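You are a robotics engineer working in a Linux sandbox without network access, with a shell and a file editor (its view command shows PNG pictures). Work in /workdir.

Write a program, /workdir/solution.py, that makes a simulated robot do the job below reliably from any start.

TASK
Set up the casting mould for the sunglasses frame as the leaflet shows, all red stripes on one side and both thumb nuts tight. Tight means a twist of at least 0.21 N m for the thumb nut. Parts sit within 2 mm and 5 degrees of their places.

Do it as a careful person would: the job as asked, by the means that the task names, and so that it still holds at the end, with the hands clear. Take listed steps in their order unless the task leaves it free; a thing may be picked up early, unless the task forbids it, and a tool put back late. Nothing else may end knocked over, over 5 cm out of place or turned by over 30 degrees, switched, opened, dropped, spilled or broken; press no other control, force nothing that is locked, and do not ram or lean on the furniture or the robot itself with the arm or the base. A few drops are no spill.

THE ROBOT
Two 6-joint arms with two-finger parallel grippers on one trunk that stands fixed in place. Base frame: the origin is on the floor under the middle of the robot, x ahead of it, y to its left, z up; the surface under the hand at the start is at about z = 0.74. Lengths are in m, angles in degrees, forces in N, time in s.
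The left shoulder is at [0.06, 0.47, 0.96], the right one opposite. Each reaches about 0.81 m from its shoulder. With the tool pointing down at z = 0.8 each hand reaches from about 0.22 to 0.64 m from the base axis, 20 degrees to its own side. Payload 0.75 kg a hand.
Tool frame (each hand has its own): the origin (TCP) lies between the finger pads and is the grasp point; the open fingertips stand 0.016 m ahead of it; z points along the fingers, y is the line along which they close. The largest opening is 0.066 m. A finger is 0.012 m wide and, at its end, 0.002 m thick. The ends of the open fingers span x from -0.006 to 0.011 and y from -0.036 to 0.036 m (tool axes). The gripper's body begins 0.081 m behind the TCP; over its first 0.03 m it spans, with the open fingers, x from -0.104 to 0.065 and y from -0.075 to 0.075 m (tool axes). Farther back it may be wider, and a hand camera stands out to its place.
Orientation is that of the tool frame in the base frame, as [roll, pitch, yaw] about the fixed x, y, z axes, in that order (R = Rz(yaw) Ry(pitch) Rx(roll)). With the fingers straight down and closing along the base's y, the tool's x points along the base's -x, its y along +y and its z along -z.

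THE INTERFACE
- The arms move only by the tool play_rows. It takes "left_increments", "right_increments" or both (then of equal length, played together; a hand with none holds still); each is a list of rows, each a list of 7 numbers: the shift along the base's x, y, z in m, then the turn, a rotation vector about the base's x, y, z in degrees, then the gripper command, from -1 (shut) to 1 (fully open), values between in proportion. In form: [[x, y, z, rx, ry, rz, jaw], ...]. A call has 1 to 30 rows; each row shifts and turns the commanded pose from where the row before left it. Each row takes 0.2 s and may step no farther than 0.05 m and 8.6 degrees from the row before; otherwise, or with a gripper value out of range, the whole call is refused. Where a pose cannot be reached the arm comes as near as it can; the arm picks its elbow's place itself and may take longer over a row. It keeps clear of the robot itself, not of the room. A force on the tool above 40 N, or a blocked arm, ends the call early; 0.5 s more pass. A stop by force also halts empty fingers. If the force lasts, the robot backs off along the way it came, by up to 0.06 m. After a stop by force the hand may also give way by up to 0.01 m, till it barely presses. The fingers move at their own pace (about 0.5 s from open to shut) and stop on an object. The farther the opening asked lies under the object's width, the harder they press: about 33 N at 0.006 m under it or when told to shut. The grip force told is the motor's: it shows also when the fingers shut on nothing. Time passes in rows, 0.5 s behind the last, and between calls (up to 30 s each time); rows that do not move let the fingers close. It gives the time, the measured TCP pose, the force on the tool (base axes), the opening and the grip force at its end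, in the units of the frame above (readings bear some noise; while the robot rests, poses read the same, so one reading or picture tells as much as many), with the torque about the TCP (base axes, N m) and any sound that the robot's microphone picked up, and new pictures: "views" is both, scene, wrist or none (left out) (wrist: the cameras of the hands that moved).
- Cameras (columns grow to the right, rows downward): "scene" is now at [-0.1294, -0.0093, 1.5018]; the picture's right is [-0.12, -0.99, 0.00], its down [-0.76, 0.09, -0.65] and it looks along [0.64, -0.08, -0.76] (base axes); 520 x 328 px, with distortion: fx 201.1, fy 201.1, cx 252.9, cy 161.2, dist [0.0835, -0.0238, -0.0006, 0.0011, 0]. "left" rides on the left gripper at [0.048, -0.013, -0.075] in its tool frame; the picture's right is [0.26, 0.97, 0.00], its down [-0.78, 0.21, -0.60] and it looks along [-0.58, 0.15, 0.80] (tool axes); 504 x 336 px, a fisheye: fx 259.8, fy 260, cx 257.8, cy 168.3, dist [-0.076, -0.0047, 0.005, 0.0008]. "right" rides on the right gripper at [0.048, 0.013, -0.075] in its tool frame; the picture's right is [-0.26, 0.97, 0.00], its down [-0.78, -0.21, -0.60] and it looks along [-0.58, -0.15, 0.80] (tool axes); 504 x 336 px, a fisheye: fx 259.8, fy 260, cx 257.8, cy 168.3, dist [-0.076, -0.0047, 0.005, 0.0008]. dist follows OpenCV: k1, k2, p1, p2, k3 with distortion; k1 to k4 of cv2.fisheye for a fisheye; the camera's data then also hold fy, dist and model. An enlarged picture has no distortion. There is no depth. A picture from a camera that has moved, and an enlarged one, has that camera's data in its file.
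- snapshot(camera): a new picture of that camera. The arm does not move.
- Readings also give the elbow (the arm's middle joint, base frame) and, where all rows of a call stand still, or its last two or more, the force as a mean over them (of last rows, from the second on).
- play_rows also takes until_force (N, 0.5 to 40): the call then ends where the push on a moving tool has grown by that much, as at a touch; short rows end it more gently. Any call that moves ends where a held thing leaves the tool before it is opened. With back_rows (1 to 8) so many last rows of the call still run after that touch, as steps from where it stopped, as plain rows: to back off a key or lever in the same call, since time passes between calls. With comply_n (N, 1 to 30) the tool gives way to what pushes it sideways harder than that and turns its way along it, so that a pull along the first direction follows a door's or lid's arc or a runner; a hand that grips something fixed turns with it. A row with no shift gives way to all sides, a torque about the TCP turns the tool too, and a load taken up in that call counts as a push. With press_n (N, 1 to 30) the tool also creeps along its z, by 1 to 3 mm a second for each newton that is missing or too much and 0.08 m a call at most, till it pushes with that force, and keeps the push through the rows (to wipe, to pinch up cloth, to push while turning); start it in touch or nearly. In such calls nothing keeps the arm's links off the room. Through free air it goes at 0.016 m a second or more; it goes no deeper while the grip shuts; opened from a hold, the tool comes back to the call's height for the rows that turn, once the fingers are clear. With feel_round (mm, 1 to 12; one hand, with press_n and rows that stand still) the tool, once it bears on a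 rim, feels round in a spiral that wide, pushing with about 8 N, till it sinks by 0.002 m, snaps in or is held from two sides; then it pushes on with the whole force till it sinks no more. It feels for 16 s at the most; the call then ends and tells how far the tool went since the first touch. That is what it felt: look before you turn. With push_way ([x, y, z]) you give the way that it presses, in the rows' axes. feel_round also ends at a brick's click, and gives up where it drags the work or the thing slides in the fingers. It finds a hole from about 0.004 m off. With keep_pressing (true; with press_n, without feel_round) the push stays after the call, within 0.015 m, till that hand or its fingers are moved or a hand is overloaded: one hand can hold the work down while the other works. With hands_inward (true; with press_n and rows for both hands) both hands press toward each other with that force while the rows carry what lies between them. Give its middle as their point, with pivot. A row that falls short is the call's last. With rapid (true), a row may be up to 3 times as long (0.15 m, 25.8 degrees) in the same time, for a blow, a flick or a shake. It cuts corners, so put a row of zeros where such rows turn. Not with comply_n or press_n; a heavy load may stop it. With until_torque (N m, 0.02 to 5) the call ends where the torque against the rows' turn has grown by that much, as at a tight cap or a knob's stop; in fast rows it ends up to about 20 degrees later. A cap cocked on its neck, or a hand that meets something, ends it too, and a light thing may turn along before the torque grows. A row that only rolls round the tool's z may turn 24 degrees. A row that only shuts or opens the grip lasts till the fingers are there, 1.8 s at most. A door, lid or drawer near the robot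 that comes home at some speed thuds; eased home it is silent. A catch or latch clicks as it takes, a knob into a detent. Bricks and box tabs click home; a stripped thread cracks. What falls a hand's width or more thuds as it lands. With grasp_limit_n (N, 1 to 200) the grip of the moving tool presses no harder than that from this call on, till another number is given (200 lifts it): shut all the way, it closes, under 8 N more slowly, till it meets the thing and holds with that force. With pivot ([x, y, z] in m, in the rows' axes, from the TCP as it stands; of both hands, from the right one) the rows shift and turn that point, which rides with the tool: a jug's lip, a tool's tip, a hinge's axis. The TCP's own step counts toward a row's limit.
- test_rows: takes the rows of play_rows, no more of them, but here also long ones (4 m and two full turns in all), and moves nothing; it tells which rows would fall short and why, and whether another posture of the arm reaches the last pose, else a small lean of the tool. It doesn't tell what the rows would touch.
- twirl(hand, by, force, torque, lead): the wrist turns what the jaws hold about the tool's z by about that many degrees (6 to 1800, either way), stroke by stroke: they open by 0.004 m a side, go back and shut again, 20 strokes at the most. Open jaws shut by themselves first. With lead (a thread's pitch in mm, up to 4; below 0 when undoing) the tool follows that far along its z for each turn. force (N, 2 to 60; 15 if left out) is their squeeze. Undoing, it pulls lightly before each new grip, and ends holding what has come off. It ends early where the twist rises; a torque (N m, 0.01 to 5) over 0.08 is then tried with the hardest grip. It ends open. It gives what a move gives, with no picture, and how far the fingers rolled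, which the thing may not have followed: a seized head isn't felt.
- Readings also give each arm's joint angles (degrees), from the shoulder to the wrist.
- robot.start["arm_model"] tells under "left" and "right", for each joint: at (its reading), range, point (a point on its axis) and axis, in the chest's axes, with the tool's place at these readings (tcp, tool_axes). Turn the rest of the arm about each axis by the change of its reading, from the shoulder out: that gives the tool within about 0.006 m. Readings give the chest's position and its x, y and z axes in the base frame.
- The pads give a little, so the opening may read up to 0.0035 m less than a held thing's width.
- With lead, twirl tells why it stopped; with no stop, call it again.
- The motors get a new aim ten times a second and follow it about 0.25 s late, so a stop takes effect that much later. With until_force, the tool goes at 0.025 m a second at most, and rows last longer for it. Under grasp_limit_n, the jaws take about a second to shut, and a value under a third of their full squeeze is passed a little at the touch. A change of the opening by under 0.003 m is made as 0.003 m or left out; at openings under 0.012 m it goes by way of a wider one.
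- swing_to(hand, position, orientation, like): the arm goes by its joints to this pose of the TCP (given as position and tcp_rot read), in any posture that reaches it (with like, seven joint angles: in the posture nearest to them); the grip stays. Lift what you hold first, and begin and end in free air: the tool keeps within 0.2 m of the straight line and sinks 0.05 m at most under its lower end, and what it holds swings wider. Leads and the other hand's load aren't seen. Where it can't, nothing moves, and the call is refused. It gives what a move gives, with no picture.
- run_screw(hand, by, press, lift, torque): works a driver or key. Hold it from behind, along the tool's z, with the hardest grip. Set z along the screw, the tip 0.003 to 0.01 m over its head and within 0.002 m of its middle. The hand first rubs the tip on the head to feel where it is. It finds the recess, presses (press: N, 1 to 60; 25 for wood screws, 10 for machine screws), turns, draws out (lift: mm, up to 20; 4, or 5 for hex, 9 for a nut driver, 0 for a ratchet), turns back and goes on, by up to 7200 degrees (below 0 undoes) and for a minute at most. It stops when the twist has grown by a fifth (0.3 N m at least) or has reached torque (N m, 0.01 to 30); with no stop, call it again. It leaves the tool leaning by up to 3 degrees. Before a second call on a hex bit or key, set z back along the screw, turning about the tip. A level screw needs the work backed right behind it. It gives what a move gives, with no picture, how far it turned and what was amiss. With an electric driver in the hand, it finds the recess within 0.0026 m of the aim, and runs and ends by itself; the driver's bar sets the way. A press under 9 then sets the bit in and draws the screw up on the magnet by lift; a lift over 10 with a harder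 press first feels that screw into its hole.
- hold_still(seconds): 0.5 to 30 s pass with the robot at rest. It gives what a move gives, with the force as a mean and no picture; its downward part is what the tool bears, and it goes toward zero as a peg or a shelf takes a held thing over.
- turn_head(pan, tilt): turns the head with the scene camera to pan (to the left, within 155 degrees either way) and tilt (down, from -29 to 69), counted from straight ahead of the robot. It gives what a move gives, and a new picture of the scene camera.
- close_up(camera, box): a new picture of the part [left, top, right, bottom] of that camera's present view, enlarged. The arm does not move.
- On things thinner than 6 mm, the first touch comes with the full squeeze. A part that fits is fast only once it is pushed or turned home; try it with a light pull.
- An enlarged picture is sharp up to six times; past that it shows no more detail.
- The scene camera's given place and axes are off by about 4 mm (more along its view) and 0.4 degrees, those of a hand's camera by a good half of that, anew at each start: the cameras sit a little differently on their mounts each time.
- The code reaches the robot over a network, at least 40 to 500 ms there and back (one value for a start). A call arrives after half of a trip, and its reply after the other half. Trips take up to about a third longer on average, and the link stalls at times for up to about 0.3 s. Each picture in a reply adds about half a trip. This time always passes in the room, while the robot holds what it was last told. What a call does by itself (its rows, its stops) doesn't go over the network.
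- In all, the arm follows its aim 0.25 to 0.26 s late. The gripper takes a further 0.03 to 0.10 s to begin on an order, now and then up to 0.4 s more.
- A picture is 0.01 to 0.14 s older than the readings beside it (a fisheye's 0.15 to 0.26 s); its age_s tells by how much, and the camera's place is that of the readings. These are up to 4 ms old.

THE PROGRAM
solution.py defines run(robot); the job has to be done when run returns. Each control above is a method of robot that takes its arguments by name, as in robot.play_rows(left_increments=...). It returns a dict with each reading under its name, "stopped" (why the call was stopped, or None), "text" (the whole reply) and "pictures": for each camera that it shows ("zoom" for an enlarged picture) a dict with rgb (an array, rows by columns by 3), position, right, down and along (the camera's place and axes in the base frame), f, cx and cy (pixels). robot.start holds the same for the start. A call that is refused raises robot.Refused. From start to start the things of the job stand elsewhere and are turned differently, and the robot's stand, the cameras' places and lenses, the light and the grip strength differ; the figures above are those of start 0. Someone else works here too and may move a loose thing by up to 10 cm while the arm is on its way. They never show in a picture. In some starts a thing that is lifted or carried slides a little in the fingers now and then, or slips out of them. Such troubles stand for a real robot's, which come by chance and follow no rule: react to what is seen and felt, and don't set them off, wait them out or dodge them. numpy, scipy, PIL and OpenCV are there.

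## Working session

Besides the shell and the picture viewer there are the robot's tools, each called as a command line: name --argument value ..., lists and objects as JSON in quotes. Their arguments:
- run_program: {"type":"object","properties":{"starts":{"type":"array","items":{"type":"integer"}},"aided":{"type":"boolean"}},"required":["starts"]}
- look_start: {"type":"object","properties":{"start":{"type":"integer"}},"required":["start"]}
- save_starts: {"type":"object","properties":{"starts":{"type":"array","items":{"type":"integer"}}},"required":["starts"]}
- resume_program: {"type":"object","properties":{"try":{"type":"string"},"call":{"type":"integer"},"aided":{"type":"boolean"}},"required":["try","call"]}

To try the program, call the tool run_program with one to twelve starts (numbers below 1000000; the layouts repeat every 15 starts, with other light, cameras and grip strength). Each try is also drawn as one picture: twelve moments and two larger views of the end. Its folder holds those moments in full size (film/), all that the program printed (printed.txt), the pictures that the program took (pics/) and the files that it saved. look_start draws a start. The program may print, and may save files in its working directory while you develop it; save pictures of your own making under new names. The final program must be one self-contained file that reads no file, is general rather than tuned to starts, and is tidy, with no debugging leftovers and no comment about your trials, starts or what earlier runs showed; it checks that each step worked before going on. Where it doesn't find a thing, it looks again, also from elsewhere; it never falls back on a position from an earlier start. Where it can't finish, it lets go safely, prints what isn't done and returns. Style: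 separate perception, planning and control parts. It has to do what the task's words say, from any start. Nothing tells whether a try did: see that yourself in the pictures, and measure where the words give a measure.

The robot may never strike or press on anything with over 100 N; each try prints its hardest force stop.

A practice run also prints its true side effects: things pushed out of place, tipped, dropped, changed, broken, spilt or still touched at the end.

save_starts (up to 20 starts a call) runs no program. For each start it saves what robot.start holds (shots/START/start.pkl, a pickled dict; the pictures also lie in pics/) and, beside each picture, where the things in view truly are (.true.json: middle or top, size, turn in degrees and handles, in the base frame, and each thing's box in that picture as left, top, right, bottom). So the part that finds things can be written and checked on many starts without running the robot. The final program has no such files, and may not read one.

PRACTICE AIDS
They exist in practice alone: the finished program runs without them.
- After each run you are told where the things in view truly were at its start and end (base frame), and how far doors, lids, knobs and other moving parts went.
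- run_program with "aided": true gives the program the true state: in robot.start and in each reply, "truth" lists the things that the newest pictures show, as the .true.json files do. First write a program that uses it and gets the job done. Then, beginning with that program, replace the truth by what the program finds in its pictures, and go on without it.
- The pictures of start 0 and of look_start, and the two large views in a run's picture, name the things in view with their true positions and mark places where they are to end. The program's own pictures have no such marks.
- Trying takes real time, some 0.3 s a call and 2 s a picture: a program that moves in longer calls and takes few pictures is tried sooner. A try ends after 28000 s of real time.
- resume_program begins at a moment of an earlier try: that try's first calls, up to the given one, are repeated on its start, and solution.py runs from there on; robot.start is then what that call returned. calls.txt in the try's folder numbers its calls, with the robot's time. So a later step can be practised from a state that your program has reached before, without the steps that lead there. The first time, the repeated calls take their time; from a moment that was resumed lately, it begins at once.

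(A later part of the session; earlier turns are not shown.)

```bash
cd /workdir && cat src/c_parts.py src/f_plan.py; cat dev/harness.py dev/nl.sh build.py; cat exp/from.txt
```

```text
class Kind:
    """A sort of part: its shape, the turns that leave it alike, and where the fingertips may pinch it.

    A pinch is a point in the part, the bearing of the line along which the fingers close, and the width there.
    `entry` is how far the part travels from the mouth of its place to its seat, and `slip` how much of that
    it may go by itself. `lies` holds the other ways in which it rests: tipped by an angle towards a bearing.
    """

    def __init__(self, name, colour, solid, pinches, entry, slip, folds=1, flips=False, lies=(), rolls=(0,), cap=99):
        self.name, self.colour, self.solid, self.pinches, self.rolls = name, colour, solid.finish(), pinches, rolls
        self.entry, self.slip, self.round, self.large = entry * MM, slip * MM, folds > 2, solid.radius > 0.05
        rests = [rot_y(tilt * DEG) @ rot_z(-bearing * DEG) for tilt, bearing in ((0, 0), *lies)]
        self.rests = np.array([frame(axes, -(axes @ solid.middle) * [1, 1, 0] - UP * (solid.corners @ axes[2]).min()) for axes in rests])
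        self.height, self.cap = solid.corners[:, 2].max(), cap * MM
        self.turns = np.array([frame(rot_z(2 * np.pi * k / folds)) for k in range(folds)])
        self.alike = np.r_[self.turns, frame(rot_y(np.pi), UP * self.height) @ self.turns] if flips else self.turns

    def probes(self):
        """Points within the part, and points a little outside it."""
        low, high = self.solid.corners.min(0) - 4 * MM, self.solid.corners.max(0) + 4 * MM
        points = np.random.default_rng(0).uniform(low, high, (6000, 3))
        depth = np.min([(points @ planes[:, :3].T + planes[:, 3]).max(1) for planes in self.solid.planes], axis=0)
        shows = points[:, 2] > self.height - self.cap
        return points[shows & (depth < 0)][:60], points[shows & (depth > 1.5 * MM) & (depth < 4 * MM)][:60]


class Thing:
    """A body in the room. A part in the mould knows its step of the leaflet, and whether that is done."""

    def __init__(self, solid, pose, kind=None, colours=()):
        self.solid, self.pose, self.kind, self.step, self.done = solid, pose, kind, None, False
        self.colours = [kind.colour] + ["pale"] * (kind.colour == "grey") if kind else colours

    @property
    def body(self):
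        return self.solid, self.pose

    @property
    def middle(self):
        return apply(self.pose, self.solid.middle)


ROUND = 24
STUD, STUD_TOP = 97, 70
BOARD, BLOCKS = 12 * MM, 19 * MM
THREAD, THREAD_PITCH, TIGHT = 7.5 * MM, 1.25 * MM, 0.21
LENS = np.array([(24, 17), (23.4, 18.4), (22.1, 19), (-23.5, 19), (-24.8, 18.4), (-25.4, 17), (-25.3, 9.8), (-24, 1.3),
                 (-18.8, -12.9), (-16.1, -15.5), (-9.8, -18.3), (-6.1, -19), (6, -19), (9.4, -18.5), (16.4, -15.8),
                 (18.9, -13.2), (20.2, -10.4), (23.6, 1.9), (24, 5.1)])
NOSE = rounded([(4.5, 10), (-4.5, 10), (-9, -10), (9, -10)], 2)


def mirrored(outline, side):
    return (outline * [side, 1])[::side]


def pin_shape(radius, height, chamfer):
    return Solid(0.7).prism(circle(radius), 0, height, chamfer, chamfer)


def lens_kind(colour, side):
    solid = Solid(1).prism(mirrored(LENS, side), 0, 22, 1.2, 1.2).hole(circle(4.5), 22, 1.2, True)
    pinches = [((0, 0, 14), 90, 38), ((0, 0, 16.5), 90, 38), ((-0.7 * side, 10, 14), 0, 49.4)]
    return Kind(colour + " lens core", colour, solid, pinches, 16, 1.5, lies=[(90, 90), (180, 0)])


def plate_shape(height, chamfer, level, gap, rim):
    """What the cavity plate and the cover share: the stripe, the holes for studs and pins, the places of the cores."""
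    solid = Solid(1.2).prism(box(224, 60, 5), 0, height, top=chamfer)
    for side in (-1, 1):
        solid.hole(circle(4.65, STUD * side), height, chamfer).hole(circle(3.35, 82 * side, -20 * side), height, chamfer)
        solid.hole(mirrored(grown(LENS, gap) + [35, 0], side), level, rim)
        solid.hole(box(6 + 2 * gap, 10 + 2 * gap, 0, 68 * side, 11), level, rim)
    solid.hole(grown(NOSE, gap) + [0, -9], level, rim)
    return solid.mark(np.insert(box(60, 5.2, 0, 30, height / 2), 1, -30, axis=1))


def cavity_shape():
    solid = plate_shape(14, 0.4, 9, 0.35, 0)
    return solid.hole(circle(4.45, -35), 4).hole(circle(4.45, 35), 4)


def cover_shape():
    solid = plate_shape(12, 0.6, 12, 0.75, 0.6).hole(circle(4.35, 0, 18), 12, 0.6)
    return solid.hole(circle(3.45, -68, -17), 12, 0.6).hole(circle(3.45, 68, -17), 12, 0.6)


def bar_shape():
    solid = Solid(1.2).prism(box(220, 18, 3), 0, 8, top=0.6)
    return solid.hole(circle(4.65, -STUD), 8, 0.6).hole(circle(4.65, STUD), 8, 0.6)


def bolster_shape():
    solid = Solid(1.2).prism(box(248, 90, 6), 0, 14, top=0.5)
    for side in (-1, 1):
        solid.turned([(3.95, 14), (3.95, STUD_TOP - 1.8), (3, STUD_TOP)], STUD * side, stands=True)
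        solid.hole(circle(4.15, 35 * side), 14, 0.5)
    return solid.mark(np.c_[box(60, 6, 0, 30, -38), np.full(4, 14)]).finish()


def board_shape():
    return Solid(3).prism(box(250, 250), 0, 12).finish()


def peg_shape():
    """What stands up from the board of the small parts."""
    solid = Solid(0.8).turned([(3.3, 12), (3.3, 22)], 22, -28, True).turned([(3.3, 12), (3.3, 22)], 22, -89.5, True)
    return solid.prism(box(17, 17, 0, 22, 36), 12, 18.5).prism(box(17, 17, 0, 22, 92), 12, 18.5).finish()


def on_axis(width, *heights):
    return [((0, 0, z), 0, width) for z in heights]


ON_SIDE, ON_HEAD = (90, 0), (180, 0)
CORE_PIN = Kind("core pin", "pale", pin_shape(4, 28, 1.2), on_axis(8, 19, 22), 8, 1, ROUND, True, [ON_SIDE], cap=3)
GUIDE_PIN = Kind("guide pin", "black", pin_shape(3, 22, 1), on_axis(6, 15, 17.5), 10, 1, ROUND, True, [ON_SIDE])
BLUE_CORE, YELLOW_CORE = lens_kind("blue", -1), lens_kind("yellow", 1)
INSERT = Kind("hinge insert", "yellow", Solid(0.7).prism(box(6, 10), 0, 22, 1, 1),
              [((0, 0, z), bearing, width) for z in (15, 17.5) for bearing, width in ((0, 6), (90, 10))],
              5, 1.5, 2, True, [ON_SIDE, (90, 90)])
NOSE_CORE = Kind("nose core", "orange", Solid(0.8).prism(NOSE, 0, 22, 1.2, 1.2),
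                 [pinch for z in (15, 17.5) for pinch in (((0, 0, z), 90, 20), ((0, -3, z), 0, 15))],
                 10, 1.5, 1, True, [(90, -90), (90, 12.7)])
CAVITY = Kind("cavity plate", "grey", cavity_shape(), [((0, 0, z), 90, 60) for z in (4.5, 6, 8)], 56, 2)
COVER = Kind("cover plate", "teal", cover_shape(), [((0, 0, z), 90, 60) for z in (4, 5.5, 7)], 42, 2)
BAR = Kind("clamp bar", "black", bar_shape(), [((0, 0, z), 90, 18) for z in (3, 4.5)], 30, 3, rolls=(0, -10, 10, -20, 20))
WASHER = Kind("washer", "pale", Solid(0.7).prism(circle(10), 0, 5, 0.3, 0.3).hole(circle(4.35), 5, 1, True), on_axis(20, 1.3, 2.3),
              22, 4, ROUND, True)
NUT = Kind("thumb nut", "yellow", Solid(0.8).prism(circle(8.5), 0, 5).prism(circle(13.85), 5, 15).hole(circle(4.35), 15, 0, True),
           on_axis(28, 8, 10), 8, 0, ROUND, lies=[ON_SIDE, ON_HEAD])
FUNNEL = Kind("funnel", "red", Solid(1).prism(circle(4), 0, 7, bottom=0.8).prism(circle(6.9), 7, 18)
              .turned([(6.9, 18), (16.9, 33.6), (16.9, 45)]).hole(circle(13.9), 45), on_axis(34, 37, 39.5),
              7, 0, ROUND, lies=[(70, 0), ON_HEAD])
RISER = Kind("riser", "pale", Solid(0.8).prism(circle(3.1), 0, 7, bottom=0.6).prism(circle(6), 7, 45).hole(circle(2.95), 45),
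             on_axis(12, 27, 35, 40), 7, 0, ROUND, lies=[ON_SIDE, ON_HEAD])
STUD_FOOT = Kind("stud", "pale", pin_shape(4, 20, 1), on_axis(8, 7, 10), 0, 0, ROUND)

# The leaflet: each part's kind and its place on the bolster, with x to the right and y to the back.
LEAFLET = [(CORE_PIN, 35, 0, 6), (CORE_PIN, -35, 0, 6), (CAVITY, 0, 0, 14), (BLUE_CORE, -35, 0, 18), (YELLOW_CORE, 35, 0, 18),
           (INSERT, -68, 11, 18), (INSERT, 68, 11, 18), (NOSE_CORE, 0, -9, 18), (GUIDE_PIN, -82, 20, 18), (GUIDE_PIN, 82, -20, 18),
           (COVER, 0, 0, 28), (BAR, 0, 0, 40), (WASHER, -STUD, 0, 48), (WASHER, STUD, 0, 48), (NUT, -STUD, 0, 53), (NUT, STUD, 0, 53),
           (FUNNEL, 0, 18, 33), (RISER, -68, -17, 33), (RISER, 68, -17, 33)]


def finger_ring(back, front, inner, outer, z):
    return box(front - back, outer - inner, 0, (front + back) / 2, (inner + outer) / 2), z


FINGERTIP = Solid(0.8).loft([finger_ring(-20.2, 19.3, 5.4, 24.6, -36), finger_ring(-0.9, 9.2, 0, 1.4, 16)]).finish()
FINGER = (Solid(3).loft([finger_ring(-20.2, 19.3, 5.4, 24.6, -36), finger_ring(-0.9, 9.2, 0, 1.4, 16)])
          .loft([finger_ring(-22, 22, 7, 28, -78), finger_ring(-30, 30, 6.8, 29, -54), finger_ring(-25, 28, 6, 28, -42),
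                 finger_ring(-20.2, 19.3, 5.4, 24.6, -36)]).finish())
RAIL = Solid(5).prism(box(50, 154, 0, -5), -102, -78).finish()
PALM = (Solid(5).prism(box(58, 162, 0, -5), -106, -74).prism(box(70, 62, 0, -6), -220, -106)
        .plate([(20, -84), (45, -74), (57, -70), (68, -81), (60, -96), (20, -96)], -25, 25)
        .plate([(-104, -93), (-120, -117), (-75, -142), (-40, -140), (-40, -117)], -28, 28).finish())
FOREARM = Solid(10).prism(box(90, 90), -20, 330).finish()
UPPER_ARM = Solid(10).prism(box(90, 100), 100, 340).finish()
PINCH = np.array([4, 0, 15.5]) * MM


def hand_bodies(tool, width, palm=RAIL, finger=FINGER):
    """The fingers and the body behind them."""
    fingers = [(finger, tool @ frame(np.diag([1, side, 1]), (0, side * width / 2, 0))) for side in (1, -1)]
    return fingers + [(palm, tool)] * bool(palm)


# Colours as redness, blueness and brightness counted from the table's, each with how far it may stray.
COLOURS = {"table": ((0, 0, -0.2), (0.03, 0.04, 0.35)), "wood": ((0.28, -0.21, 0.1), (0.07, 0.1, 0.5)),
           "grey": ((0.13, 0.1, 0.2), (0.045, 0.07, 0.4)), "teal": ((-0.65, -0.05, -0.2), (0.25, 0.15, 0.6)),
           "black": ((0.1, 0.05, -1.7), (0.25, 0.25, 0.45)), "red": ((1.25, -0.3, -0.6), (0.25, 0.25, 1)),
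           "blue": ((-0.3, 0.57, -0.3), (0.2, 0.15, 1)), "orange": ((0.7, -0.72, -0.2), (0.1, 0.25, 0.7)),
           "yellow": ((0.32, -1.25, -0.4), (0.13, 0.36, 1)), "pale": ((0.17, 0.02, 0.1), (0.05, 0.065, 0.7))}


def likeness(tints, colour):
    """From 0 to 1. Where the picture is burnt out, a colour looks less red than it is."""
    middle, spread = np.float32(COLOURS[colour])
    off, burnt = tints[..., :3] - middle, tints[..., 3]
    off[..., 0] += np.clip(-off[..., 0], 0, 0.15 * burnt)
    off[..., 1] -= np.clip(off[..., 1], 0, 0.3 * burnt * max(-middle[1], 0))
    return (1 - burnt * (colour == "table")) / (1 + (off ** 2 @ spread ** -2) ** 2 / 9)


# ======================================================================================
# Planning
# ======================================================================================

def clearance(bodies, obstacles, limit):
    """The least distance between the bodies and the obstacles or the table, up to the limit."""
    if obstacles:
        middles = np.array([apply(pose, solid.middle) for solid, pose in obstacles])
        radii = np.array([solid.radius for solid, _ in obstacles])
    for solid, pose in bodies:
        corners = apply(pose, solid.corners)
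        limit = min(limit, corners[:, 2].min() - TABLE)
        near = np.linalg.norm(middles - apply(pose, solid.middle), axis=1) - radii - solid.radius < limit if obstacles else ()
        for (other, place), close in zip(obstacles, near):
            if close and limit > 0:
                there = apply(inverse(place), corners)
                apart = np.maximum(there.min(0) - other.boxes[:, 1], other.boxes[:, 0] - there.max(0)).max(1).min()
                if apart < limit:
                    limit = other.distance(there, limit)
                    limit = solid.distance(apply(inverse(pose) @ place, other.cloud), limit)
    return limit


def arm_bodies(model, q, width):
    points, _, tool = model.chain(q + model.errors[:6])
    along = unit(points[2] - points[3])
    across = unit(np.cross(UP, along))
    return hand_bodies(tool, width, PALM) + [(FOREARM, frame(np.c_[across, np.cross(along, across), along], points[3])),
                                             (UPPER_ARM, frame(rot_z(q[0]) @ rot_y(q[1]), model.shoulder))]


class Grip:
    """The tool's pose in a part's frame, the point that pinches, and the line along which the part is so wide."""

    def __init__(self, pose, point, line, width, cost=0.0):
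        self.pose, self.point, self.line, self.width, self.cost = pose, point, line, width, cost

    def squared(self, held):
        """The part's pose in the tool's frame, once the fingers have centred it and laid it flat against them."""
        place = apply(held, apply(self.pose, self.point))
        turn = rotation(np.cross(held[:3, :3] @ self.line, [0, 1, 0]))
        return frame(turn, place * [1, 0, 1]) @ frame(None, -place) @ held

    def opening(self, spare):
        return np.clip(self.width + 2 * spare, 12.5 * MM, OPEN)


@functools.cache
def grips_of(kind):
    """Each pinch, pitched all round the line along which the fingers close, with their middle or a corner."""
    grips = []
    pitches = np.r_[-180:-60:10, -60:61:5, 70:180:10] * DEG
    for (rank, (place, bearing, width)), pitch, roll, swapped, along in itertools.product(
            enumerate(kind.pinches), pitches, kind.rolls, (0, 1)[:1 + (len(kind.turns) == 1)], (0, -2.5, 2.5)[:3 - 2 * kind.large]):
        square = rot_z(bearing * DEG - np.pi / 2 + np.pi * swapped)
        axes = square @ rot_x(roll * DEG) @ rot_y(np.pi + pitch)
        point = PINCH + [along * MM, 0, 0]
        grips.append(Grip(frame(axes, np.array(place) * MM - axes @ point), point, square[:, 1], width * MM,
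                          0.08 * rank + 0.1 * abs(along) + 0.06 * abs(roll) + 0.2 * np.sin(pitch) ** 2))
    return grips


def strain(model, poses):
    """How awkward tool poses are for an arm; without end where it can't take them."""
    q = model.joints_for(poses)
    leeway = model.leeway(q)
    cost = (np.maximum(1 - leeway / (np.array([10, 10, 25, 40, 20, 25]) * DEG), 0) ** 2).sum(-1) + (q[..., 3] / 2) ** 2
    grazing = np.maximum(0.9 + poses[..., 2, :3] @ unit(PINCH - model.given_mount[:3, 3]), 0)
    cost += 0.6 * (1 + poses[..., 2, 2]) + 3 * poses[..., 2, 1] ** 2 + 2 * grazing ** 2
    return np.where(leeway.min(-1) > 0, cost, np.inf)


def way_in(tool):
    """The steepest way up between the fingers."""
    return unit(UP - tool[2, 1] * tool[:3, 1])


class Station:
    """Every way in which either hand can hold a part at one place, each with its cost. Room is checked on demand.

    The hand comes from `lift` above the place, and need not go lower than `slip` above it.
    """

    def __init__(self, models, kind, grips, pose, obstacles, lift=40 * MM, slip=0.0, spare=3 * MM):
        self.models, self.grips, self.poses, self.obstacles = models, grips, pose @ kind.alike, obstacles
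        self.lift, self.slip, self.spare, self.checked = lift, slip, spare, set()
        holds = np.array([grip.pose for grip in grips])
        upward = np.einsum("ai,gij->gaj", self.poses[:, 2], holds)
        usable = (upward[..., 2] < -0.45) & (np.abs(upward[..., 1]) < 0.55)
        usable[usable] = (upward[usable] @ np.c_[PALM.corners, np.ones(len(PALM.corners))].T).min(1) > TABLE + 2 * MM
        grip, turn = np.nonzero(usable)
        tools = self.poses[turn] @ holds[grip]
        self.costs = np.full((len(models), *usable.shape), np.inf, np.float32)
        for costs, model in zip(self.costs, models):
            costs[usable] = 0.7 * strain(model, tools) + 0.3 * strain(model, raised(tools, lift))

    def is_sound(self, arm, grip):
        """Whether the cheapest hold with this arm and grip is known to have room; if not, it is looked into."""
        index = arm, grip, self.costs[arm, grip].argmin()
        if index in self.checked:
            return True
        model, tool, room = self.models[arm], self.poses[index[2]] @ self.grips[grip].pose, 3 * MM
        for height in (self.slip, 0.2 * self.lift, 0.5 * self.lift, self.lift):
            if room > 0:
                q = model.joints_for(shifted(tool, height * way_in(tool)))
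                room = clearance(arm_bodies(model, q, self.grips[grip].opening(self.spare)), self.obstacles, room)
        self.costs[index] += np.inf if room < 0.3 * MM else 0.8 * (1 - room / (3 * MM)) ** 2
        self.checked.add(index)
        return False

    def pose_for(self, arm, grip):
        return self.poses[self.costs[arm, grip].argmin()]


class InHand(Station):
    """A part that one hand already holds, by the first of the grips."""

    def __init__(self, arm, grips):
        self.poses, self.costs = np.eye(4)[None], np.full((2, len(grips), 1), np.inf, np.float32)
        self.costs[arm, 0] = 0

    def is_sound(self, arm, grip):
        return True


class Move:
    """A part's way from one place to the next in one grip."""

    def __init__(self, side, grip, start, end, final, cost):
        self.side, self.grip, self.start, self.end, self.final, self.cost = side, grip, start, end, final, cost


def cheapest_path(costs):
    """The cheapest way from the first stop to the second, with its cost."""
    total, before = dijkstra(np.where(np.isfinite(costs), costs, 0), indices=0, return_predecessors=True)
    path = [1]
    while np.isfinite(total[1]) and path[0] != 0:
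        path.insert(0, before[path[0]])
    return path, total[1]


def first_move(stations, grips):
    """The first move on the cheapest way from the first station to the second, by way of the others."""
    extra = np.tile([grip.cost + 0.6 for grip in grips], 2).astype(np.float32)
    holds = np.array([station.costs.min(2).ravel() for station in stations])
    legs = np.array([(holds + (hold + extra)).min(1) for hold in holds])
    while True:
        path, cost = cheapest_path(legs)
        if not np.isfinite(cost):
            return None
        choices = [divmod((holds[a] + holds[b] + extra).argmin(), len(grips)) for a, b in zip(path, path[1:])]
        doubtful = next((stop for leg, choice in enumerate(choices) for stop in path[leg:leg + 2]
                         if not stations[stop].is_sound(*choice)), None)
        if doubtful is None:
            arm, grip = choices[0]
            return Move(SIDES[arm], grips[grip], *(stations[stop].pose_for(arm, grip) for stop in path[:2]), len(path) == 2, cost)
        holds[doubtful] = stations[doubtful].costs.min(2).ravel()
        legs[doubtful] = legs[:, doubtful] = (holds + (holds[doubtful] + extra)).min(1)


def open_spots(table, things, radius):
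    """Places on the table with room to set a part down and take it anew, for both hands and for each."""
    taken = np.zeros(table.CELLS, bool)
    for thing in things:
        taken |= table.covered_by(apply(thing.pose, thing.solid.corners))
    room = np.minimum(ndimage.distance_transform_edt(~taken), ndimage.distance_transform_edt(table.top) + 14) * table.CELL
    merits = [np.minimum(room - radius, 0.055) - 0.2 * np.linalg.norm((table.places - near) * [0.5, 1], axis=-1)
              for near in ((0.3, -0.02), (0.35, -0.14), (0.35, 0.1))]
    return [table.places.reshape(-1, 2)[merit.argmax()] for merit in merits]


def plan_move(models, thing, grips, start, seat, obstacles, spots):
    """The next move on a part's way to its seat, or without a seat to an open spot."""
    kind = thing.kind

    def stop_at(spot, rest, yaw):
        station = Station(models, kind, grips, flat_frame(*spot, TABLE, yaw) @ rest, obstacles)
        station.costs += 0.15 + 0.6 * (seat is None and rest[2, 2] < 0.99)
        return station

    def stops():
        return [stop_at(spot, rest, yaw) for spot in spots() for rest in kind.rests
                for yaw in np.arange(0, 360, 360 if kind.round and abs(rest[2, 2]) > 0.99 else 20) * DEG]

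    if seat is None:
        moves = [first_move([start, stop], grips) for stop in stops()]
        return min(filter(None, moves), key=lambda move: move.cost, default=None)
    ends = [start, Station(models, kind, grips, seat, obstacles, kind.entry + 20 * MM, kind.slip, 2.5 * MM)]
    move = first_move(ends, grips)
    return move if move and move.cost < 3 else first_move(ends + stops(), grips)


def turning_stroke(models, nut, obstacles):
    """The arm, and the tool's poses in the nut's frame, for the longest clockwise turn of a nut on its stud."""
    height, step, options = UP * 9.5 * MM, 7.5 * DEG, []
    upright = -np.arctan2(PINCH[0], PINCH[2] + ArmModel.HAND)
    for model, lean in itertools.product(models, upright + np.array([0, 10, -10, 17, -17, 25, -25, 33, -33]) * DEG):
        axes = [rot_z(-step * k) @ rot_y(np.pi + lean) for k in range(96)]
        holds = np.array([frame(each, height - each @ PINCH) for each in axes])
        q = model.joints_for(nut @ holds)
        free = (model.leeway(q) > np.array([3, 2, 9, 60, 12, 5]) * DEG).all(1) & (np.abs(q - np.roll(q, 1, 0)).max(1) < 4 * step)
        for k in np.flatnonzero(free[:48]):
            free[k::48] = clearance(arm_bodies(model, q[k], 40 * MM), obstacles, 2 * MM) >= 2 * MM
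        for run in ndimage.find_objects(ndimage.label(free)[0]):
            options.append((len(holds[run][:44]) * (1 - abs(lean) / (50 * DEG)), model.side, holds[run][:44]))
    merit, *stroke = max(options, key=lambda option: option[0], default=[0])
    if merit < 2:
        raise Trouble("no hand can turn the thumb nut")
    return stroke


class Passage:
    """Finds free ways for an arm and for what it carries."""

    ROOM = 18 * MM

    def __init__(self, model, width, carried, obstacles):
        self.model, self.width, self.carried, self.obstacles = model, width, carried, obstacles

    def room(self, q, limit=ROOM):
        bodies = [(solid, self.model.true_pose(q) @ held) for solid, held in self.carried]
        return clearance(arm_bodies(self.model, q, self.width) + bodies, self.obstacles, limit)

    def rise(self, pose):
        """How far the tool has to rise from here to be in the open."""
        best, most = 0.0, -np.inf
        for height in np.arange(0, 0.101, 0.01):
            q = self.model.joints_for(raised(pose, height))
            room = self.room(q, 12 * MM)
            if self.model.leeway(q)[2] > -8 * DEG and room > most + 1 * MM:
                best, most = height, room
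            if most >= 11 * MM:
                break
        return best

    def route(self, start, goal):
        """Joint angles to pass through."""
        ends = [(self.model.forward(q)[:3, 3], 0.8 * self.room(q)) for q in (start, goal)]

        def is_free(q):
            place = self.model.forward(q)[:3, 3]
            needed = min(self.ROOM, *(room + 0.15 * np.linalg.norm(place - end) for end, room in ends))
            return needed <= 0 or self.room(q, needed) >= needed

        backs = np.array([(-3, 1, 2), (-7, 3, 4), (-13, 6, 7), (-20, 12, 8), (-30, 22, 8), (-40, 40, 0)]) * DEG
        stops = np.array([start, goal] + [q + [0, shoulder, elbow, 0, wrist, 0] for shoulder, elbow, wrist in backs
                                          for q in (start, goal, (start + goal) / 2)])
        stops[2:] = np.clip(stops[2:], self.model.LOW, self.model.HIGH)
        lengths = np.abs(stops[:, None] - stops) @ [0.7, 0.7, 0.4, 0.25, 0.25, 0.15]
        costs, known = lengths + 0.05, set()
        while True:
            path, cost = cheapest_path(costs)
            if not np.isfinite(cost):
                raise Trouble("there is no free way for the %s arm" % self.model.side)
            leg = next((leg for leg in zip(path, path[1:]) if leg not in known), None)
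            if leg is None:
                return stops[path[1:]]
            known.add(leg)
            if not all(map(is_free, np.linspace(*stops[list(leg[::-1])], int(lengths[leg] / 0.02) + 3))):
                costs[leg] = np.inf


def viewpoint(model, target, distance, obstacles, chance):
    """A random safe pose of the tool from which its camera has the target in clear view."""
    heading = np.arctan2(*(target - model.shoulder)[1::-1])
    ray = np.array([-0.36, 0.1 if model.side == "left" else -0.1, 0.93])
    for more in np.linspace(0, 0.1, 500):
        turn, lean, spin = chance.uniform([-50, -20, -100], [50, 40, 100]) * DEG
        axes = tool_axes(heading + turn, lean, spin)
        pose = frame(axes, target - axes @ (model.mount[:3, 3] + ray * (distance + more)))
        q = model.joints_for(pose)
        bodies = arm_bodies(model, q, OPEN)
        if (model.leeway(q).min() > 6 * DEG and abs(q[3]) < 100 * DEG and clearance(bodies, obstacles, 0.04) >= 0.04
                and clearance(bodies, [], 0.1) >= 0.1):
            return pose
    return None
import pickle,json,sys,numpy as np,cv2,glob
def over(P,bodies,others=()):
    im=P.data['rgb'].copy();_,uv,_=P.edge_points(bodies,others)
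    for u,v in uv: im[int(round(v)),int(round(u))]=(255,0,255)
    return im
def saver(G,r):
    names={id(v):k for k,v in G.items() if isinstance(v,G['Kind']) or isinstance(v,G['Solid']) or isinstance(v,type) and v.__module__==G['Job'].__module__}
    names.update({id(v.solid):k+'.solid' for k,v in G.items() if isinstance(v,G['Kind'])})
    class P(pickle.Pickler):
        def persistent_id(s,o): return 'robot' if o is r else names.get(id(o))
    return P
def loader(G,r,path):
    class U(pickle.Unpickler):
        def persistent_load(s,k): return r if k=='robot' else G[k[:-6]].solid if k.endswith('.solid') else G[k]
    return U(open(path,'rb')).load()
def start(r,G):
    globals().update({k:G[k] for k in('MM','DEG','apply','inverse','to_twist','frame','rot_z','rotation_vector','Job','Hand','Thing','Move','Match')})
    P=saver(G,r)
    def save(J):
        pic=J.table.picture;pic.__dict__.pop('grain',None)
        P(open('state_%04d.pk'%r.n,'wb')).dump(J);r.note('STATE',r.n)
    Job.save=save
    def report(s,what,thing=None,*a):
        out=[]
        for x in a:
            if isinstance(x,Match): out.append('sup %.2f n %d'%(x.support,x.count))
            elif isinstance(x,Move):
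                q=[s.models[x.side].joints_for(p@x.grip.pose)/DEG for p in(x.start,x.end)];lean=[np.arccos(np.clip(-(p@x.grip.pose)[2,2],-1,1))/DEG for p in(x.start,x.end)]
                out.append('%s cost %.2f w%.0f final %s lean %.0f>%.0f q %s end %s'%(x.side,x.cost,x.grip.width/MM,x.final,*lean,q[1].round(0),(x.end[:3,3]/MM).round(0)))
            elif isinstance(x,np.ndarray) and x.shape==(6,): out.append('%s %s'%(x[:3]/MM,x[3:]/DEG))
            else: out.append(str(x))
        r.note(' ',what,thing.kind.name if getattr(thing,'kind',None) else '',*out)
        if what in('step','stroke'): save(s)
        if what in('seat','nut') and r.truth: truth(r,s,thing.kind)
    G['Workplace'].report=report
    fit=G['fit']
    def fit_(pictures,bodies,anchor,spread,others=(),**k):
        m=fit(pictures,bodies,anchor,spread,others,**k);who=sys._getframe(1).f_code.co_name
        if who not in('sight','lay_flat','survey'):
            t=to_twist(inverse(anchor)@m.motion@anchor);r.note('     fit',who,'mm',t[:3]/MM,'deg',t[3:]/DEG,'sup %.2f n %d'%(m.support,m.count))
            ims=[over(P,[(s,m.motion@p) for s,p in bodies],others) for P in pictures[:3]];r.show(who,np.hstack([np.pad(i,((0,504-len(i)),(0,0),(0,0))) for i in ims]))
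        return m
    G['fit']=fit_;nu=Hand.nudge
    def nudge(s,goal,point,*a,**k):
        q0=s.q;o=nu(s,goal,point,*a,**k);e=s.error(goal,point)
        r.note('       nudge z%.1f'%(apply(goal,point)[2]/MM-740),'err',rot_z(-s.q[0])@e[:3]/MM,e[3:]/DEG,'dq',(s.q-q0)[:3]/DEG,'F',s.force.round(0),'w%.1f'%(s.width/MM))
        r.mark(goal=goal,point=point,q=s.q,aim=s.model.backward(s.command));return o
    Hand.nudge=nudge
    if r.start.get('time',0)>0.5:
        path=open('/workdir/exp/from.txt').read().strip();r.n=int(path[-7:-3]);J=loader(G,r,path);r.note('RESUMED',path);return J
    return Job(r)
def truth(r,J,kind=None):
    B=[t for t in r.truth or() if 'bolster' in t['name']]
    r.note('TRUTH',*['%s %s'%(t['name'][:7],np.round(np.array(t['centre'])*1e3).astype(int)) for t in r.truth or() if kind is None or kind.name.split()[-1] in t['name'] and abs(t['centre'][1]+.07)<.15 or 'bolster' in t['name']])
#!/bin/bash
# nl.sh run start from to [pattern to drop]
awk -v a=$3 -v b=$4 'match($0,/^\[[0-9]+/){n=substr($0,2,RLENGTH-1)+0} n>=a&&n<=b' /workdir/runs/$(printf %03d $1)_start$2/notes.txt | grep -Ev "${5:-nudge|STATE| hold | take [a-z ]+ sup|  seat |  mould }" | sed -E 's/^\[([0-9]+)\|[0-9|]+\] */\1 /; s/ +/ /g; s/\[ /[/g; s/ \]/]/g' | cut -c1-${W:-170}
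import glob,sys
src=''.join(open(f).read() for f in sorted(glob.glob('/workdir/src/[a-z]_*.py')))
open('/workdir/dev/lib.py','w').write(src)
if len(sys.argv)>1:
    open('/workdir/solution.py','w').write(src+('' if sys.argv[1]=='final' else '\n\n'+open('/workdir/exp/common.py').read()+open(sys.argv[1]).read()))
/workdir/runs/015_start0/state_0406.pk
```

```bash
cd /workdir && cat src/b_solid.py src/d_vision.py
```

```text
def circle(radius, x=0, y=0, corners=32):
    angles = (np.arange(corners) + 0.5) * 2 * np.pi / corners
    radius = radius * (1 + (np.pi / corners) ** 2 / 4)
    return np.c_[x + radius * np.cos(angles), y + radius * np.sin(angles)]


def rounded(outline, radius):
    """An anticlockwise convex outline with its corners rounded off."""
    core = grown(np.asarray(outline, float), -radius)
    way = np.roll(core, -1, 0) - core
    after = np.arctan2(-way[:, 0], way[:, 1])
    before = np.roll(after, 1)
    angles = before[:, None] + wrapped(after - before)[:, None] * np.linspace(0, 1, 5)
    return (core[:, None] + radius * np.dstack([np.cos(angles), np.sin(angles)])).reshape(-1, 2)


def box(length, width, radius=0, x=0, y=0):
    outline = np.array([[1, 1], [-1, 1], [-1, -1], [1, -1]]) * [length / 2, width / 2] + [x, y]
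    return rounded(outline, radius) if radius else outline


def grown(outline, by):
    way = unit(np.roll(outline, -1, 0) - outline)
    after = np.c_[way[:, 1], -way[:, 0]]
    before = np.roll(after, 1, 0)
    return outline + by * (after + before) / (1 + (after * before).sum(1))[:, None]


class Solid:
    """A shape made of convex pieces, with sample points on its edges and on its faces."""

    def __init__(self, spacing):
        self.spacing = spacing
        self.pieces, self.edge_sets, self.stripe = [], [], None

    def add_edges(self, a, b, face_a, face_b, ring):
        steps = np.linalg.norm(b - a, axis=1) / self.spacing
        counts = (np.diff(np.round(np.r_[0, np.cumsum(steps)])) if ring else np.round(steps)).astype(int)
        edge = np.repeat(np.arange(len(a)), counts)
        rank = np.arange(len(edge)) - (np.cumsum(counts) - counts)[edge]
        points = a[edge] + (b - a)[edge] * ((rank + 0.5) / counts[edge])[:, None]
        self.edge_sets.append((points * MM, unit(b - a)[edge], face_a[edge], face_b[edge]))

    def loft(self, rings, hollow=False, stands=False):
        """A piece through outlines at rising heights, or the mouth of a hole."""
        a = np.array([np.c_[outline, np.full(len(outline), z)] for outline, z in rings])
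        b = np.roll(a, -1, 1)
        walls = unit(np.cross((b - a)[:-1] + (b - a)[1:], a[1:] - a[:-1])) * (-1 if hollow else 1)
        top = np.tile(UP, (1, a.shape[1], 1))
        faces = np.concatenate([top if stands else -top, walls, top])
        for k in range(hollow, len(a)):
            self.add_edges(a[k], b[k], faces[k], faces[k + 1], True)
        if not hollow:
            for k, wall in enumerate(walls):
                self.add_edges(a[k], a[k + 1], np.roll(wall, 1, 0), wall, False)
            self.pieces.append(a.reshape(-1, 3) * MM)
        return self

    def prism(self, outline, low, high, top=0, bottom=0):
        rings = [(grown(outline, -bottom), low)] if bottom else []
        rings += [(outline, low + bottom), (outline, high - top)]
        return self.loft(rings + ([(grown(outline, -top), high)] if top else []))

    def turned(self, profile, x=0, y=0, stands=False):
        return self.loft([(circle(radius, x, y), z) for radius, z in profile], stands=stands)

    def hole(self, outline, z, chamfer=0, through=False):
        rings, first = [(outline, z - chamfer - 1), (outline, z - chamfer)], len(self.edge_sets)
        self.loft(rings + ([(grown(outline, chamfer), z)] if chamfer else []), hollow=True)
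        for edges in self.edge_sets[first:] if through else ():
            points, *ways = (vectors * [1, 1, -1] for vectors in edges)
            self.edge_sets.append((points + UP * z * MM, *ways))
        return self

    def plate(self, outline, low, high):
        """A piece through an outline in the x-z plane."""
        self.pieces.append(np.array([(x, y, z) for x, z in outline for y in (low, high)]) * MM)
        return self

    def mark(self, points):
        """The red stripe, painted on a flat face."""
        self.stripe = points.mean(0) * MM
        facing = np.tile(unit(np.cross(points[1] - points[0], points[2] - points[1])), (len(points), 1))
        self.add_edges(points, np.roll(points, -1, 0), facing, facing / 2, True)
        return self

    def finish(self):
        self.points, self.ways, self.face_a, self.face_b = map(np.concatenate, zip(*self.edge_sets))
        self.sharp = (self.face_a * self.face_b).sum(1) < 0.87
        hulls = [ConvexHull(piece) for piece in self.pieces]
        self.planes = [np.unique(hull.equations.round(6), axis=0) for hull in hulls]
        self.corners = np.concatenate([piece[hull.vertices] for piece, hull in zip(self.pieces, hulls)])
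        self.middle = (self.corners.min(0) + self.corners.max(0)) / 2
        self.radius = np.linalg.norm(self.corners - self.middle, axis=1).max()
        self.boxes = np.array([(piece.min(0), piece.max(0)) for piece in self.pieces])
        self.cloud = self.points[np.unique(np.round(self.points / (1.5 * MM)), axis=0, return_index=True)[1]]
        return self

    def seen_edges(self, eye):
        """Which edge points show from this place: the outline and the sharp edges."""
        view = eye - self.points
        a, b = (self.face_a * view).sum(1) > 0, (self.face_b * view).sum(1) > 0
        seen = np.flatnonzero((a ^ b) | (a & b & self.sharp))
        return seen[~self.hides(self.points[seen], eye)] if len(self.pieces) > 1 else seen

    def hides(self, points, eye, margin=-0.25 * MM):
        """Which of the points lie behind the shape, grown by the margin."""
        hidden = np.zeros(len(points), bool)
        rays = unit(points - eye)
        offset = self.middle - eye
        near = np.flatnonzero(offset @ offset - (rays @ offset) ** 2 < (self.radius + 2 * abs(margin)) ** 2)
        for planes in self.planes if len(near) else ():
            at_point = points[near] @ planes[:, :3].T + planes[:, 3] - margin
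            drop = at_point - (planes[:, :3] @ eye + planes[:, 3] - margin)
            crossing = at_point / np.where(np.abs(drop) < 1e-12, -1e-12, drop)
            enter = np.where(drop >= 1e-12, crossing, 0).max(1).clip(0)
            leave = np.where(drop < 1e-12, crossing, 1).min(1).clip(max=1)
            hidden[near] |= enter < leave
        return hidden

    def distance(self, points, limit):
        """A lower bound of the points' distance from the shape, up to the limit; below zero inside it."""
        for planes, (low, high) in zip(self.planes, self.boxes):
            near = points[((points > low - max(limit, 0)) & (points < high + max(limit, 0))).all(1)]
            if len(near):
                limit = min(limit, (near @ planes[:, :3].T + planes[:, 3]).max(1).min())
        return limit


# ======================================================================================
# Perception
# ======================================================================================

class Picture:
    """One picture with its lens, its camera's pose and whatever of the hand stands in it."""

    def __init__(self, data, pose, blockers=()):
        self.data, self.pose, self.blockers = data, pose, list(blockers)
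        self.rgb = cv2.GaussianBlur(data["rgb"].astype(np.float32), (0, 0), 0.7)
        self.size = np.array(self.rgb.shape[1::-1])
        self.focal = np.array([data["f"], data.get("fy", data["f"])])
        self.centre = np.array([data["cx"], data["cy"]])

    @property
    def eye(self):
        return self.pose[:3, 3]

    def tints(self):
        """Redness, blueness and brightness, as logarithms, and whether the red is burnt out."""
        logs, burnt = np.log(self.rgb + 8), np.clip((self.rgb[..., 0] - 244) / 8, 0, 1)
        return np.dstack([logs[..., 0] - logs[..., 1], logs[..., 2] - logs[..., 1], logs.mean(2), burnt])

    def free_of(self, bodies):
        """One where none of the bodies stands in the picture, else zero."""
        free = np.ones(self.size[::-1], np.float32)
        for solid, pose in bodies:
            for piece in solid.pieces:
                corners = apply(pose, piece)
                depth = (corners - self.eye) @ self.pose[:3, 2] - 0.02
                ahead, behind = corners[depth > 0], corners[depth <= 0]
                share = depth[depth > 0, None, None] / (depth[depth > 0, None, None] - depth[depth <= 0, None])
                cut = (ahead[:, None] + share * (behind - ahead[:, None])).reshape(-1, 3)
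                if len(ahead):
                    cv2.fillConvexPoly(free, cv2.convexHull(self.pixels(np.r_[ahead, cut]).astype(np.int32)), 0)
        return cv2.erode(free, np.ones((7, 7)))

    def grain(self):
        """The direction of the edges, as a doubled angle, weighted by how clear they are."""
        across, down = (cv2.Sobel(self.rgb, cv2.CV_32F, *order, scale=1 / 8) for order in ((1, 0), (0, 1)))
        doubled = np.dstack([(across ** 2 - down ** 2).sum(2), 2 * (across * down).sum(2)])
        return doubled / ((across ** 2 + down ** 2).sum(2, keepdims=True) + 25)

    def pixels(self, points):
        local = (points - self.eye) @ self.pose[:3, :3]
        xy, z = local[..., :2], local[..., 2:]
        k = self.data.get("dist")
        if self.data.get("model") == "fisheye":
            r = np.linalg.norm(xy, axis=-1, keepdims=True) + 1e-12
            angle = np.minimum(np.arctan2(r, z), 1.5)
            xy = xy / r * angle * np.polyval([k[3], k[2], k[1], k[0], 1], angle ** 2)
        else:
            xy = xy / np.maximum(z, 1e-4)
            if k is not None:
                r2 = np.minimum((xy ** 2).sum(-1, keepdims=True), 3.0)
                xy = (xy * (np.polyval([k[4], k[1], k[0], 1], r2) + 2 * (xy @ [k[3], k[2]])[..., None])
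                      + r2 * [k[3], k[2]])
        return self.centre + self.focal * xy

    def inside(self, pixels, border=3):
        return ((pixels > border) & (pixels < self.size - 1 - border)).all(-1)

    def blocked(self, points, others=()):
        """Which points are hidden by the hand or by other bodies."""
        hidden = np.zeros(len(points), bool)
        for bodies, margin in ((self.blockers, 1.2 * MM), (others, -0.25 * MM)):
            for solid, pose in bodies:
                back = inverse(pose)
                hidden |= solid.hides(apply(back, points), apply(back, self.eye), margin)
        return hidden

    def sample(self, image, pixels):
        flat = pixels.reshape(-1, 2).astype(np.float32)
        padded = np.resize(flat, (len(flat) // 1024 + 1, 1024, 2))
        values = cv2.remap(image, padded, None, cv2.INTER_LINEAR, borderMode=cv2.BORDER_REPLICATE)
        return values.reshape(-1, *image.shape[2:])[:len(flat)].reshape(pixels.shape[:-1] + image.shape[2:])

    def edge_points(self, bodies, others=(), apart=0.0):
        """The bodies' edge points that show, with their pixels and their normals in the picture."""
        points, ways = [], []
        for k, (solid, pose) in enumerate(bodies):
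            eye = apply(inverse(pose), self.eye)
            seen = solid.seen_edges(eye)
            pitch = solid.spacing * MM * self.focal[0] / np.linalg.norm(eye - solid.middle)
            seen = seen[::max(1, int(apart / pitch))]
            world = apply(pose, solid.points[seen])
            keep = np.flatnonzero(self.inside(self.pixels(world)))
            keep = keep[~self.blocked(world[keep], [*bodies[:k], *bodies[k + 1:], *others])]
            points.append(world[keep])
            ways.append(solid.ways[seen[keep]] @ pose[:3, :3].T)
        points = np.concatenate(points)
        pixels = self.pixels(points)
        along = unit(self.pixels(points + 1e-4 * np.concatenate(ways)) - pixels)
        return points, pixels, along[:, ::-1] * [-1, 1]

    def steps_across(self, pixels, normals, reach):
        """The steps in colour along each normal: how far off each one lies and how strong it is."""
        ticks = np.arange(-reach - 2, reach + 3)
        lines = pixels[:, None] + ticks[:, None] * normals[:, None]
        aside = normals[:, None, ::-1] * [-1, 1]
        profile = self.sample(self.rgb, np.stack([lines - aside, lines, lines + aside])).mean(0)
        slope = np.linalg.norm(profile[:, 2:] - profile[:, :-2], axis=-1) / 2
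        before, at, after = slope[:, :-2], slope[:, 1:-1], slope[:, 2:]
        peak = (at >= before) & (at > after) & (at > 1.5)
        offsets = ticks[2:-2] + 0.5 * (before - after) / np.minimum(before - 2 * at + after, -1e-6)
        return offsets * peak, np.minimum(at, 12) * peak


class Match:
    """How a body lies on the edges in pictures: the motion that brought it there and how well it fits."""

    def __init__(self, motion, information, support, count):
        self.motion, self.information, self.support, self.count = motion, information, support, count


def align(pictures, bodies, anchor, spread, reaches, others=(), local=np.eye(4)):
    """The rigid motion of the bodies, from a first guess on, that lays their edges on those in the pictures.

    `spread` is how far they may be off, along and about the axes of `anchor`.
    `reaches` are the distances in pixels within which edges are sought, round by round.
    """
    prior = np.diag(1 / np.square(spread))
    for reach in reaches:
        now = anchor @ local
        moved = [(solid, now @ inverse(anchor) @ pose) for solid, pose in bodies]
        rows = []
        for picture in pictures:
            points, pixels, normals = picture.edge_points(moved, others, apart=max(3, reach / 2))
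            if len(points):
                probes = picture.pixels(points[:, None] + 1e-5 * now[:3, :3].T) - pixels[:, None]
                slide = (probes * normals[:, None]).sum(-1) / 1e-5
                turn = np.cross(apply(inverse(now), points), slide)
                rows.append((np.c_[slide, turn], *picture.steps_across(pixels, normals, reach)))
        if not rows:
            return Match(np.eye(4), np.zeros((6, 6)), 0.0, 0)
        jacobian, offsets, strengths = map(np.concatenate, zip(*rows))
        step = np.zeros(6)
        for sigma in np.geomspace(reach / 1.5, max(reach / 6, 0.7), 7):
            weights = strengths * np.exp(-0.5 * ((offsets - (jacobian @ step)[:, None]) / sigma) ** 2)
            total = weights.sum(1)
            targets, trust = (weights * offsets).sum(1) / (total + 1e-9), total / (total + 2)
            weighted = jacobian.T * trust / (4 * sigma ** 2)
            information = weighted @ jacobian
            step = np.linalg.solve(information + prior, weighted @ targets - prior @ to_twist(local))
        local = local @ from_twist(step)
    return Match(anchor @ local @ inverse(anchor), information, trust.mean(), len(trust))


def distinct(twists, merit, apart, count):
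    """The best few twists that lie apart from each other."""
    chosen = []
    while len(chosen) < count and np.isfinite(merit).any():
        chosen.append(twists[merit.argmax()])
        merit = np.where((np.abs(twists - chosen[-1]) < apart).all(1), -np.inf, merit)
    return np.array(chosen)


def scan(picture, bodies, anchor, spread, others):
    """A few rough guesses at the bodies' motion, from a random search over the whole spread."""
    points, pixels, normals = picture.edge_points(bodies, others, apart=5)
    if len(points) < 8:
        return []
    some = np.linspace(0, len(points) - 1, min(len(points), 160)).astype(int)
    points, doubled = apply(inverse(anchor), points[some]), normals[some] @ [1, 1j]
    doubled = np.c_[(doubled ** 2).real, (doubled ** 2).imag]
    levers = np.abs(picture.pixels(apply(anchor @ from_twist(np.diag(spread)), points)) - pixels[some]).mean((1, 2))
    chance = np.random.default_rng(0)
    twists, blur = chance.normal(size=(1500, 6)) * spread, max(levers.max() / 3, 1.5)
    while True:
        grain = picture.sample(cv2.GaussianBlur(picture.grain, (0, 0), blur), picture.pixels(apply(anchor @ from_twist(twists), points)))
        merit = (grain * doubled).sum(2).mean(1)
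        step = spread * np.minimum(blur / (levers + 1e-9), 0.6)
        best = distinct(twists, merit * np.exp(-0.01 * ((twists / spread) ** 2).sum(1)), spread * 2 * blur / (levers + 1e-9), 6)
        if blur < 2.2:
            return list(from_twist(best[:4]))
        twists, blur = np.r_[best, np.repeat(best, 120, 0) + chance.normal(size=(120 * len(best), 6)) * step], blur / 2


def fit(pictures, bodies, anchor, spread, others=()):
    """The best match of the bodies within the spread; the first picture guides the search."""
    guesses = [np.eye(4)] + scan(pictures[0], bodies, anchor, spread, others)
    matches = [align(pictures, bodies, anchor, spread, (9, 5, 3), others, guess) for guess in guesses]
    most = max(match.count for match in matches) + 1
    return max(matches, key=lambda match: match.support * (match.count / most) ** 0.3
               - 0.002 * np.sum((to_twist(inverse(anchor) @ match.motion @ anchor) / spread) ** 2))


class Sighting:
    """Where a fixed body was seen to lie in a camera's frame, and how sure that is."""

    def __init__(self, camera, joints, target, picture, anchor, match):
        self.camera, self.joints, self.target = camera, joints, target
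        self.anchor = inverse(target.pose) @ anchor
        self.seen = inverse(picture.pose) @ match.motion @ anchor
        loose = np.diag([1 / 0.05 ** 2] * 3 + [1 / 0.3 ** 2] * 3)
        scatter = np.diag([(0.2 * MM) ** 2] * 3 + [(0.08 * DEG) ** 2] * 3)
        self.whiten = np.linalg.inv(np.linalg.cholesky(np.linalg.inv(match.information + loose) + scatter))


class Calibration:
    """Finds the errors of the joint readings and camera mounts, and the places of the fixed bodies."""

    ARM_SPREAD = np.r_[np.array([1.2, 1.2, 1.2, 3, 3, 3]) * DEG, [0.6 * MM] * 3, [0.25 * DEG] * 3]
    HEAD_SPREAD = np.r_[[6 * MM] * 3, [0.5 * DEG] * 3]

    def __init__(self, models):
        self.models = models
        self.head_errors = np.zeros(6)
        self.sightings = []

    def camera_pose(self, camera, joints):
        """The true pose of a hand's camera at these joint readings, or of the head's at this given pose."""
        if camera == "scene":
            return joints @ from_twist(self.head_errors)
        return self.models[camera].true_pose(joints) @ self.models[camera].mount

    def misfit(self, sighting):
        expected = inverse(self.camera_pose(sighting.camera, sighting.joints)) @ sighting.target.pose
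        return sighting.whiten @ to_twist(inverse(sighting.seen) @ expected @ sighting.anchor)

    def find_mount(self, picture, width):
        """Sets a hand's camera on its mount by where it sees the fingertips."""
        model = self.models[picture.camera]
        match = align([Picture(picture.data, model.given_mount)], hand_bodies(np.eye(4), width, None, FINGERTIP),
                      frame(None, PINCH), np.r_[[4 * MM] * 3, [0.05 * DEG] * 3], (16, 10, 6, 3))
        return (inverse(match.motion) @ model.given_mount)[:3, 3]

    def sight(self, picture, targets, others, doubt):
        """Notes where the picture shows the fixed bodies; its camera may be off by the doubt."""
        picture.pose = self.camera_pose(picture.camera, picture.joints)
        bodies = [thing.body for thing in targets + others]
        picture.pose = inverse(fit([picture], bodies, picture.pose, np.repeat([0.15 * doubt, doubt], 3)).motion) @ picture.pose
        for target in targets:
            anchor = raised(target.pose, 13 * MM)
            match = align([picture], [target.body], anchor, np.repeat([5 * MM, DEG], 3), (4, 2),
                          [thing.body for thing in targets + others if thing is not target])
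            if match.count > 40 and match.support > 0.5:
                self.sightings.append(Sighting(picture.camera, picture.joints, target, picture, anchor, match))

    def solve(self):
        targets = list(dict.fromkeys(sighting.target for sighting in self.sightings))
        spread = np.r_[self.ARM_SPREAD, self.ARM_SPREAD, self.HEAD_SPREAD]
        state = np.r_[self.models["right"].errors, self.models["left"].errors, self.head_errors,
                      [v for target in targets for v in (*target.pose[:2, 3], yaw_of(target.pose))]]
        columns = {"right": range(12), "left": range(12, 24), "scene": range(24, 30)}

        def adopt(x):
            self.models["right"].errors, self.models["left"].errors = x[:12], x[12:24]
            self.head_errors = x[24:30]
            for target, (px, py, yaw) in zip(targets, x[30:].reshape(-1, 3)):
                target.pose = flat_frame(px, py, target.pose[2, 3], yaw)

        jacobians = np.zeros((len(self.sightings), 6, len(state)))
        for turn in range(6):
            adopt(state)
            misfits = np.array([self.misfit(sighting) for sighting in self.sightings])
            for column in range(len(state)) if turn in (0, 3) else ():
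                adopt(state + 1e-6 * (np.arange(len(state)) == column))
                for k, sighting in enumerate(self.sightings):
                    if column in columns[sighting.camera] or (column - 30) // 3 == targets.index(sighting.target):
                        jacobians[k, :, column] = (self.misfit(sighting) - misfits[k]) / 1e-6
            trust = 1 / np.sqrt(1 + (misfits ** 2).sum(1) / 12) ** (0.5 if turn < 2 else 1)
            rows = np.vstack([np.concatenate(jacobians * trust[:, None, None]), np.eye(30, len(state)) / spread[:, None]])
            wanted = -np.r_[(misfits * trust[:, None]).ravel(), state[:30] / spread]
            state = state + np.linalg.lstsq(rows, wanted, rcond=None)[0]
        adopt(state)


class Cameras:
    """Takes pictures and gives them their true camera poses."""

    def __init__(self, robot, hands, calibration):
        self.robot, self.hands, self.calibration = robot, hands, calibration
        self.latest = dict(robot.start["pictures"])

    def picture(self, camera, data, width=None):
        if camera == "scene":
            joints = camera_frame(data)
            blockers = [body for hand in self.hands.values() for body in hand_bodies(hand.pose, hand.width)]
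        else:
            hand = self.hands[camera]
            joints = hand.model.joints_at(data)
            blockers = hand_bodies(hand.model.true_pose(joints), width or hand.width)
        picture = Picture(data, self.calibration.camera_pose(camera, joints), blockers)
        picture.camera, picture.joints = camera, joints
        return picture

    def wide(self, camera):
        self.latest[camera] = self.robot.snapshot(camera=camera)["pictures"][camera]
        return self.picture(camera, self.latest[camera])

    def close(self, camera, points, border=6):
        """An enlarged picture that holds these points."""
        if camera == "scene":
            pose = self.calibration.camera_pose(camera, camera_frame(self.latest[camera]))
        else:
            pose = self.calibration.camera_pose(camera, self.hands[camera].q)
        lens = Picture(self.latest[camera], pose)
        pixels = lens.pixels(np.atleast_2d(points)).clip(0, lens.size)
        shape = lens.size / lens.size[0] if camera == "scene" else np.ones(2)
        half = np.minimum(max(((np.ptp(pixels, axis=0) / 2 + border) / shape).max(), 36) * shape, lens.size / 2)
        middle = np.clip((pixels.min(0) + pixels.max(0)) / 2, half, lens.size - half)
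        corners = [int(round(v)) for v in (*(middle - half), *(middle + half))]
        return self.picture(camera, self.robot.close_up(camera=camera, box=corners)["pictures"]["zoom"])
```

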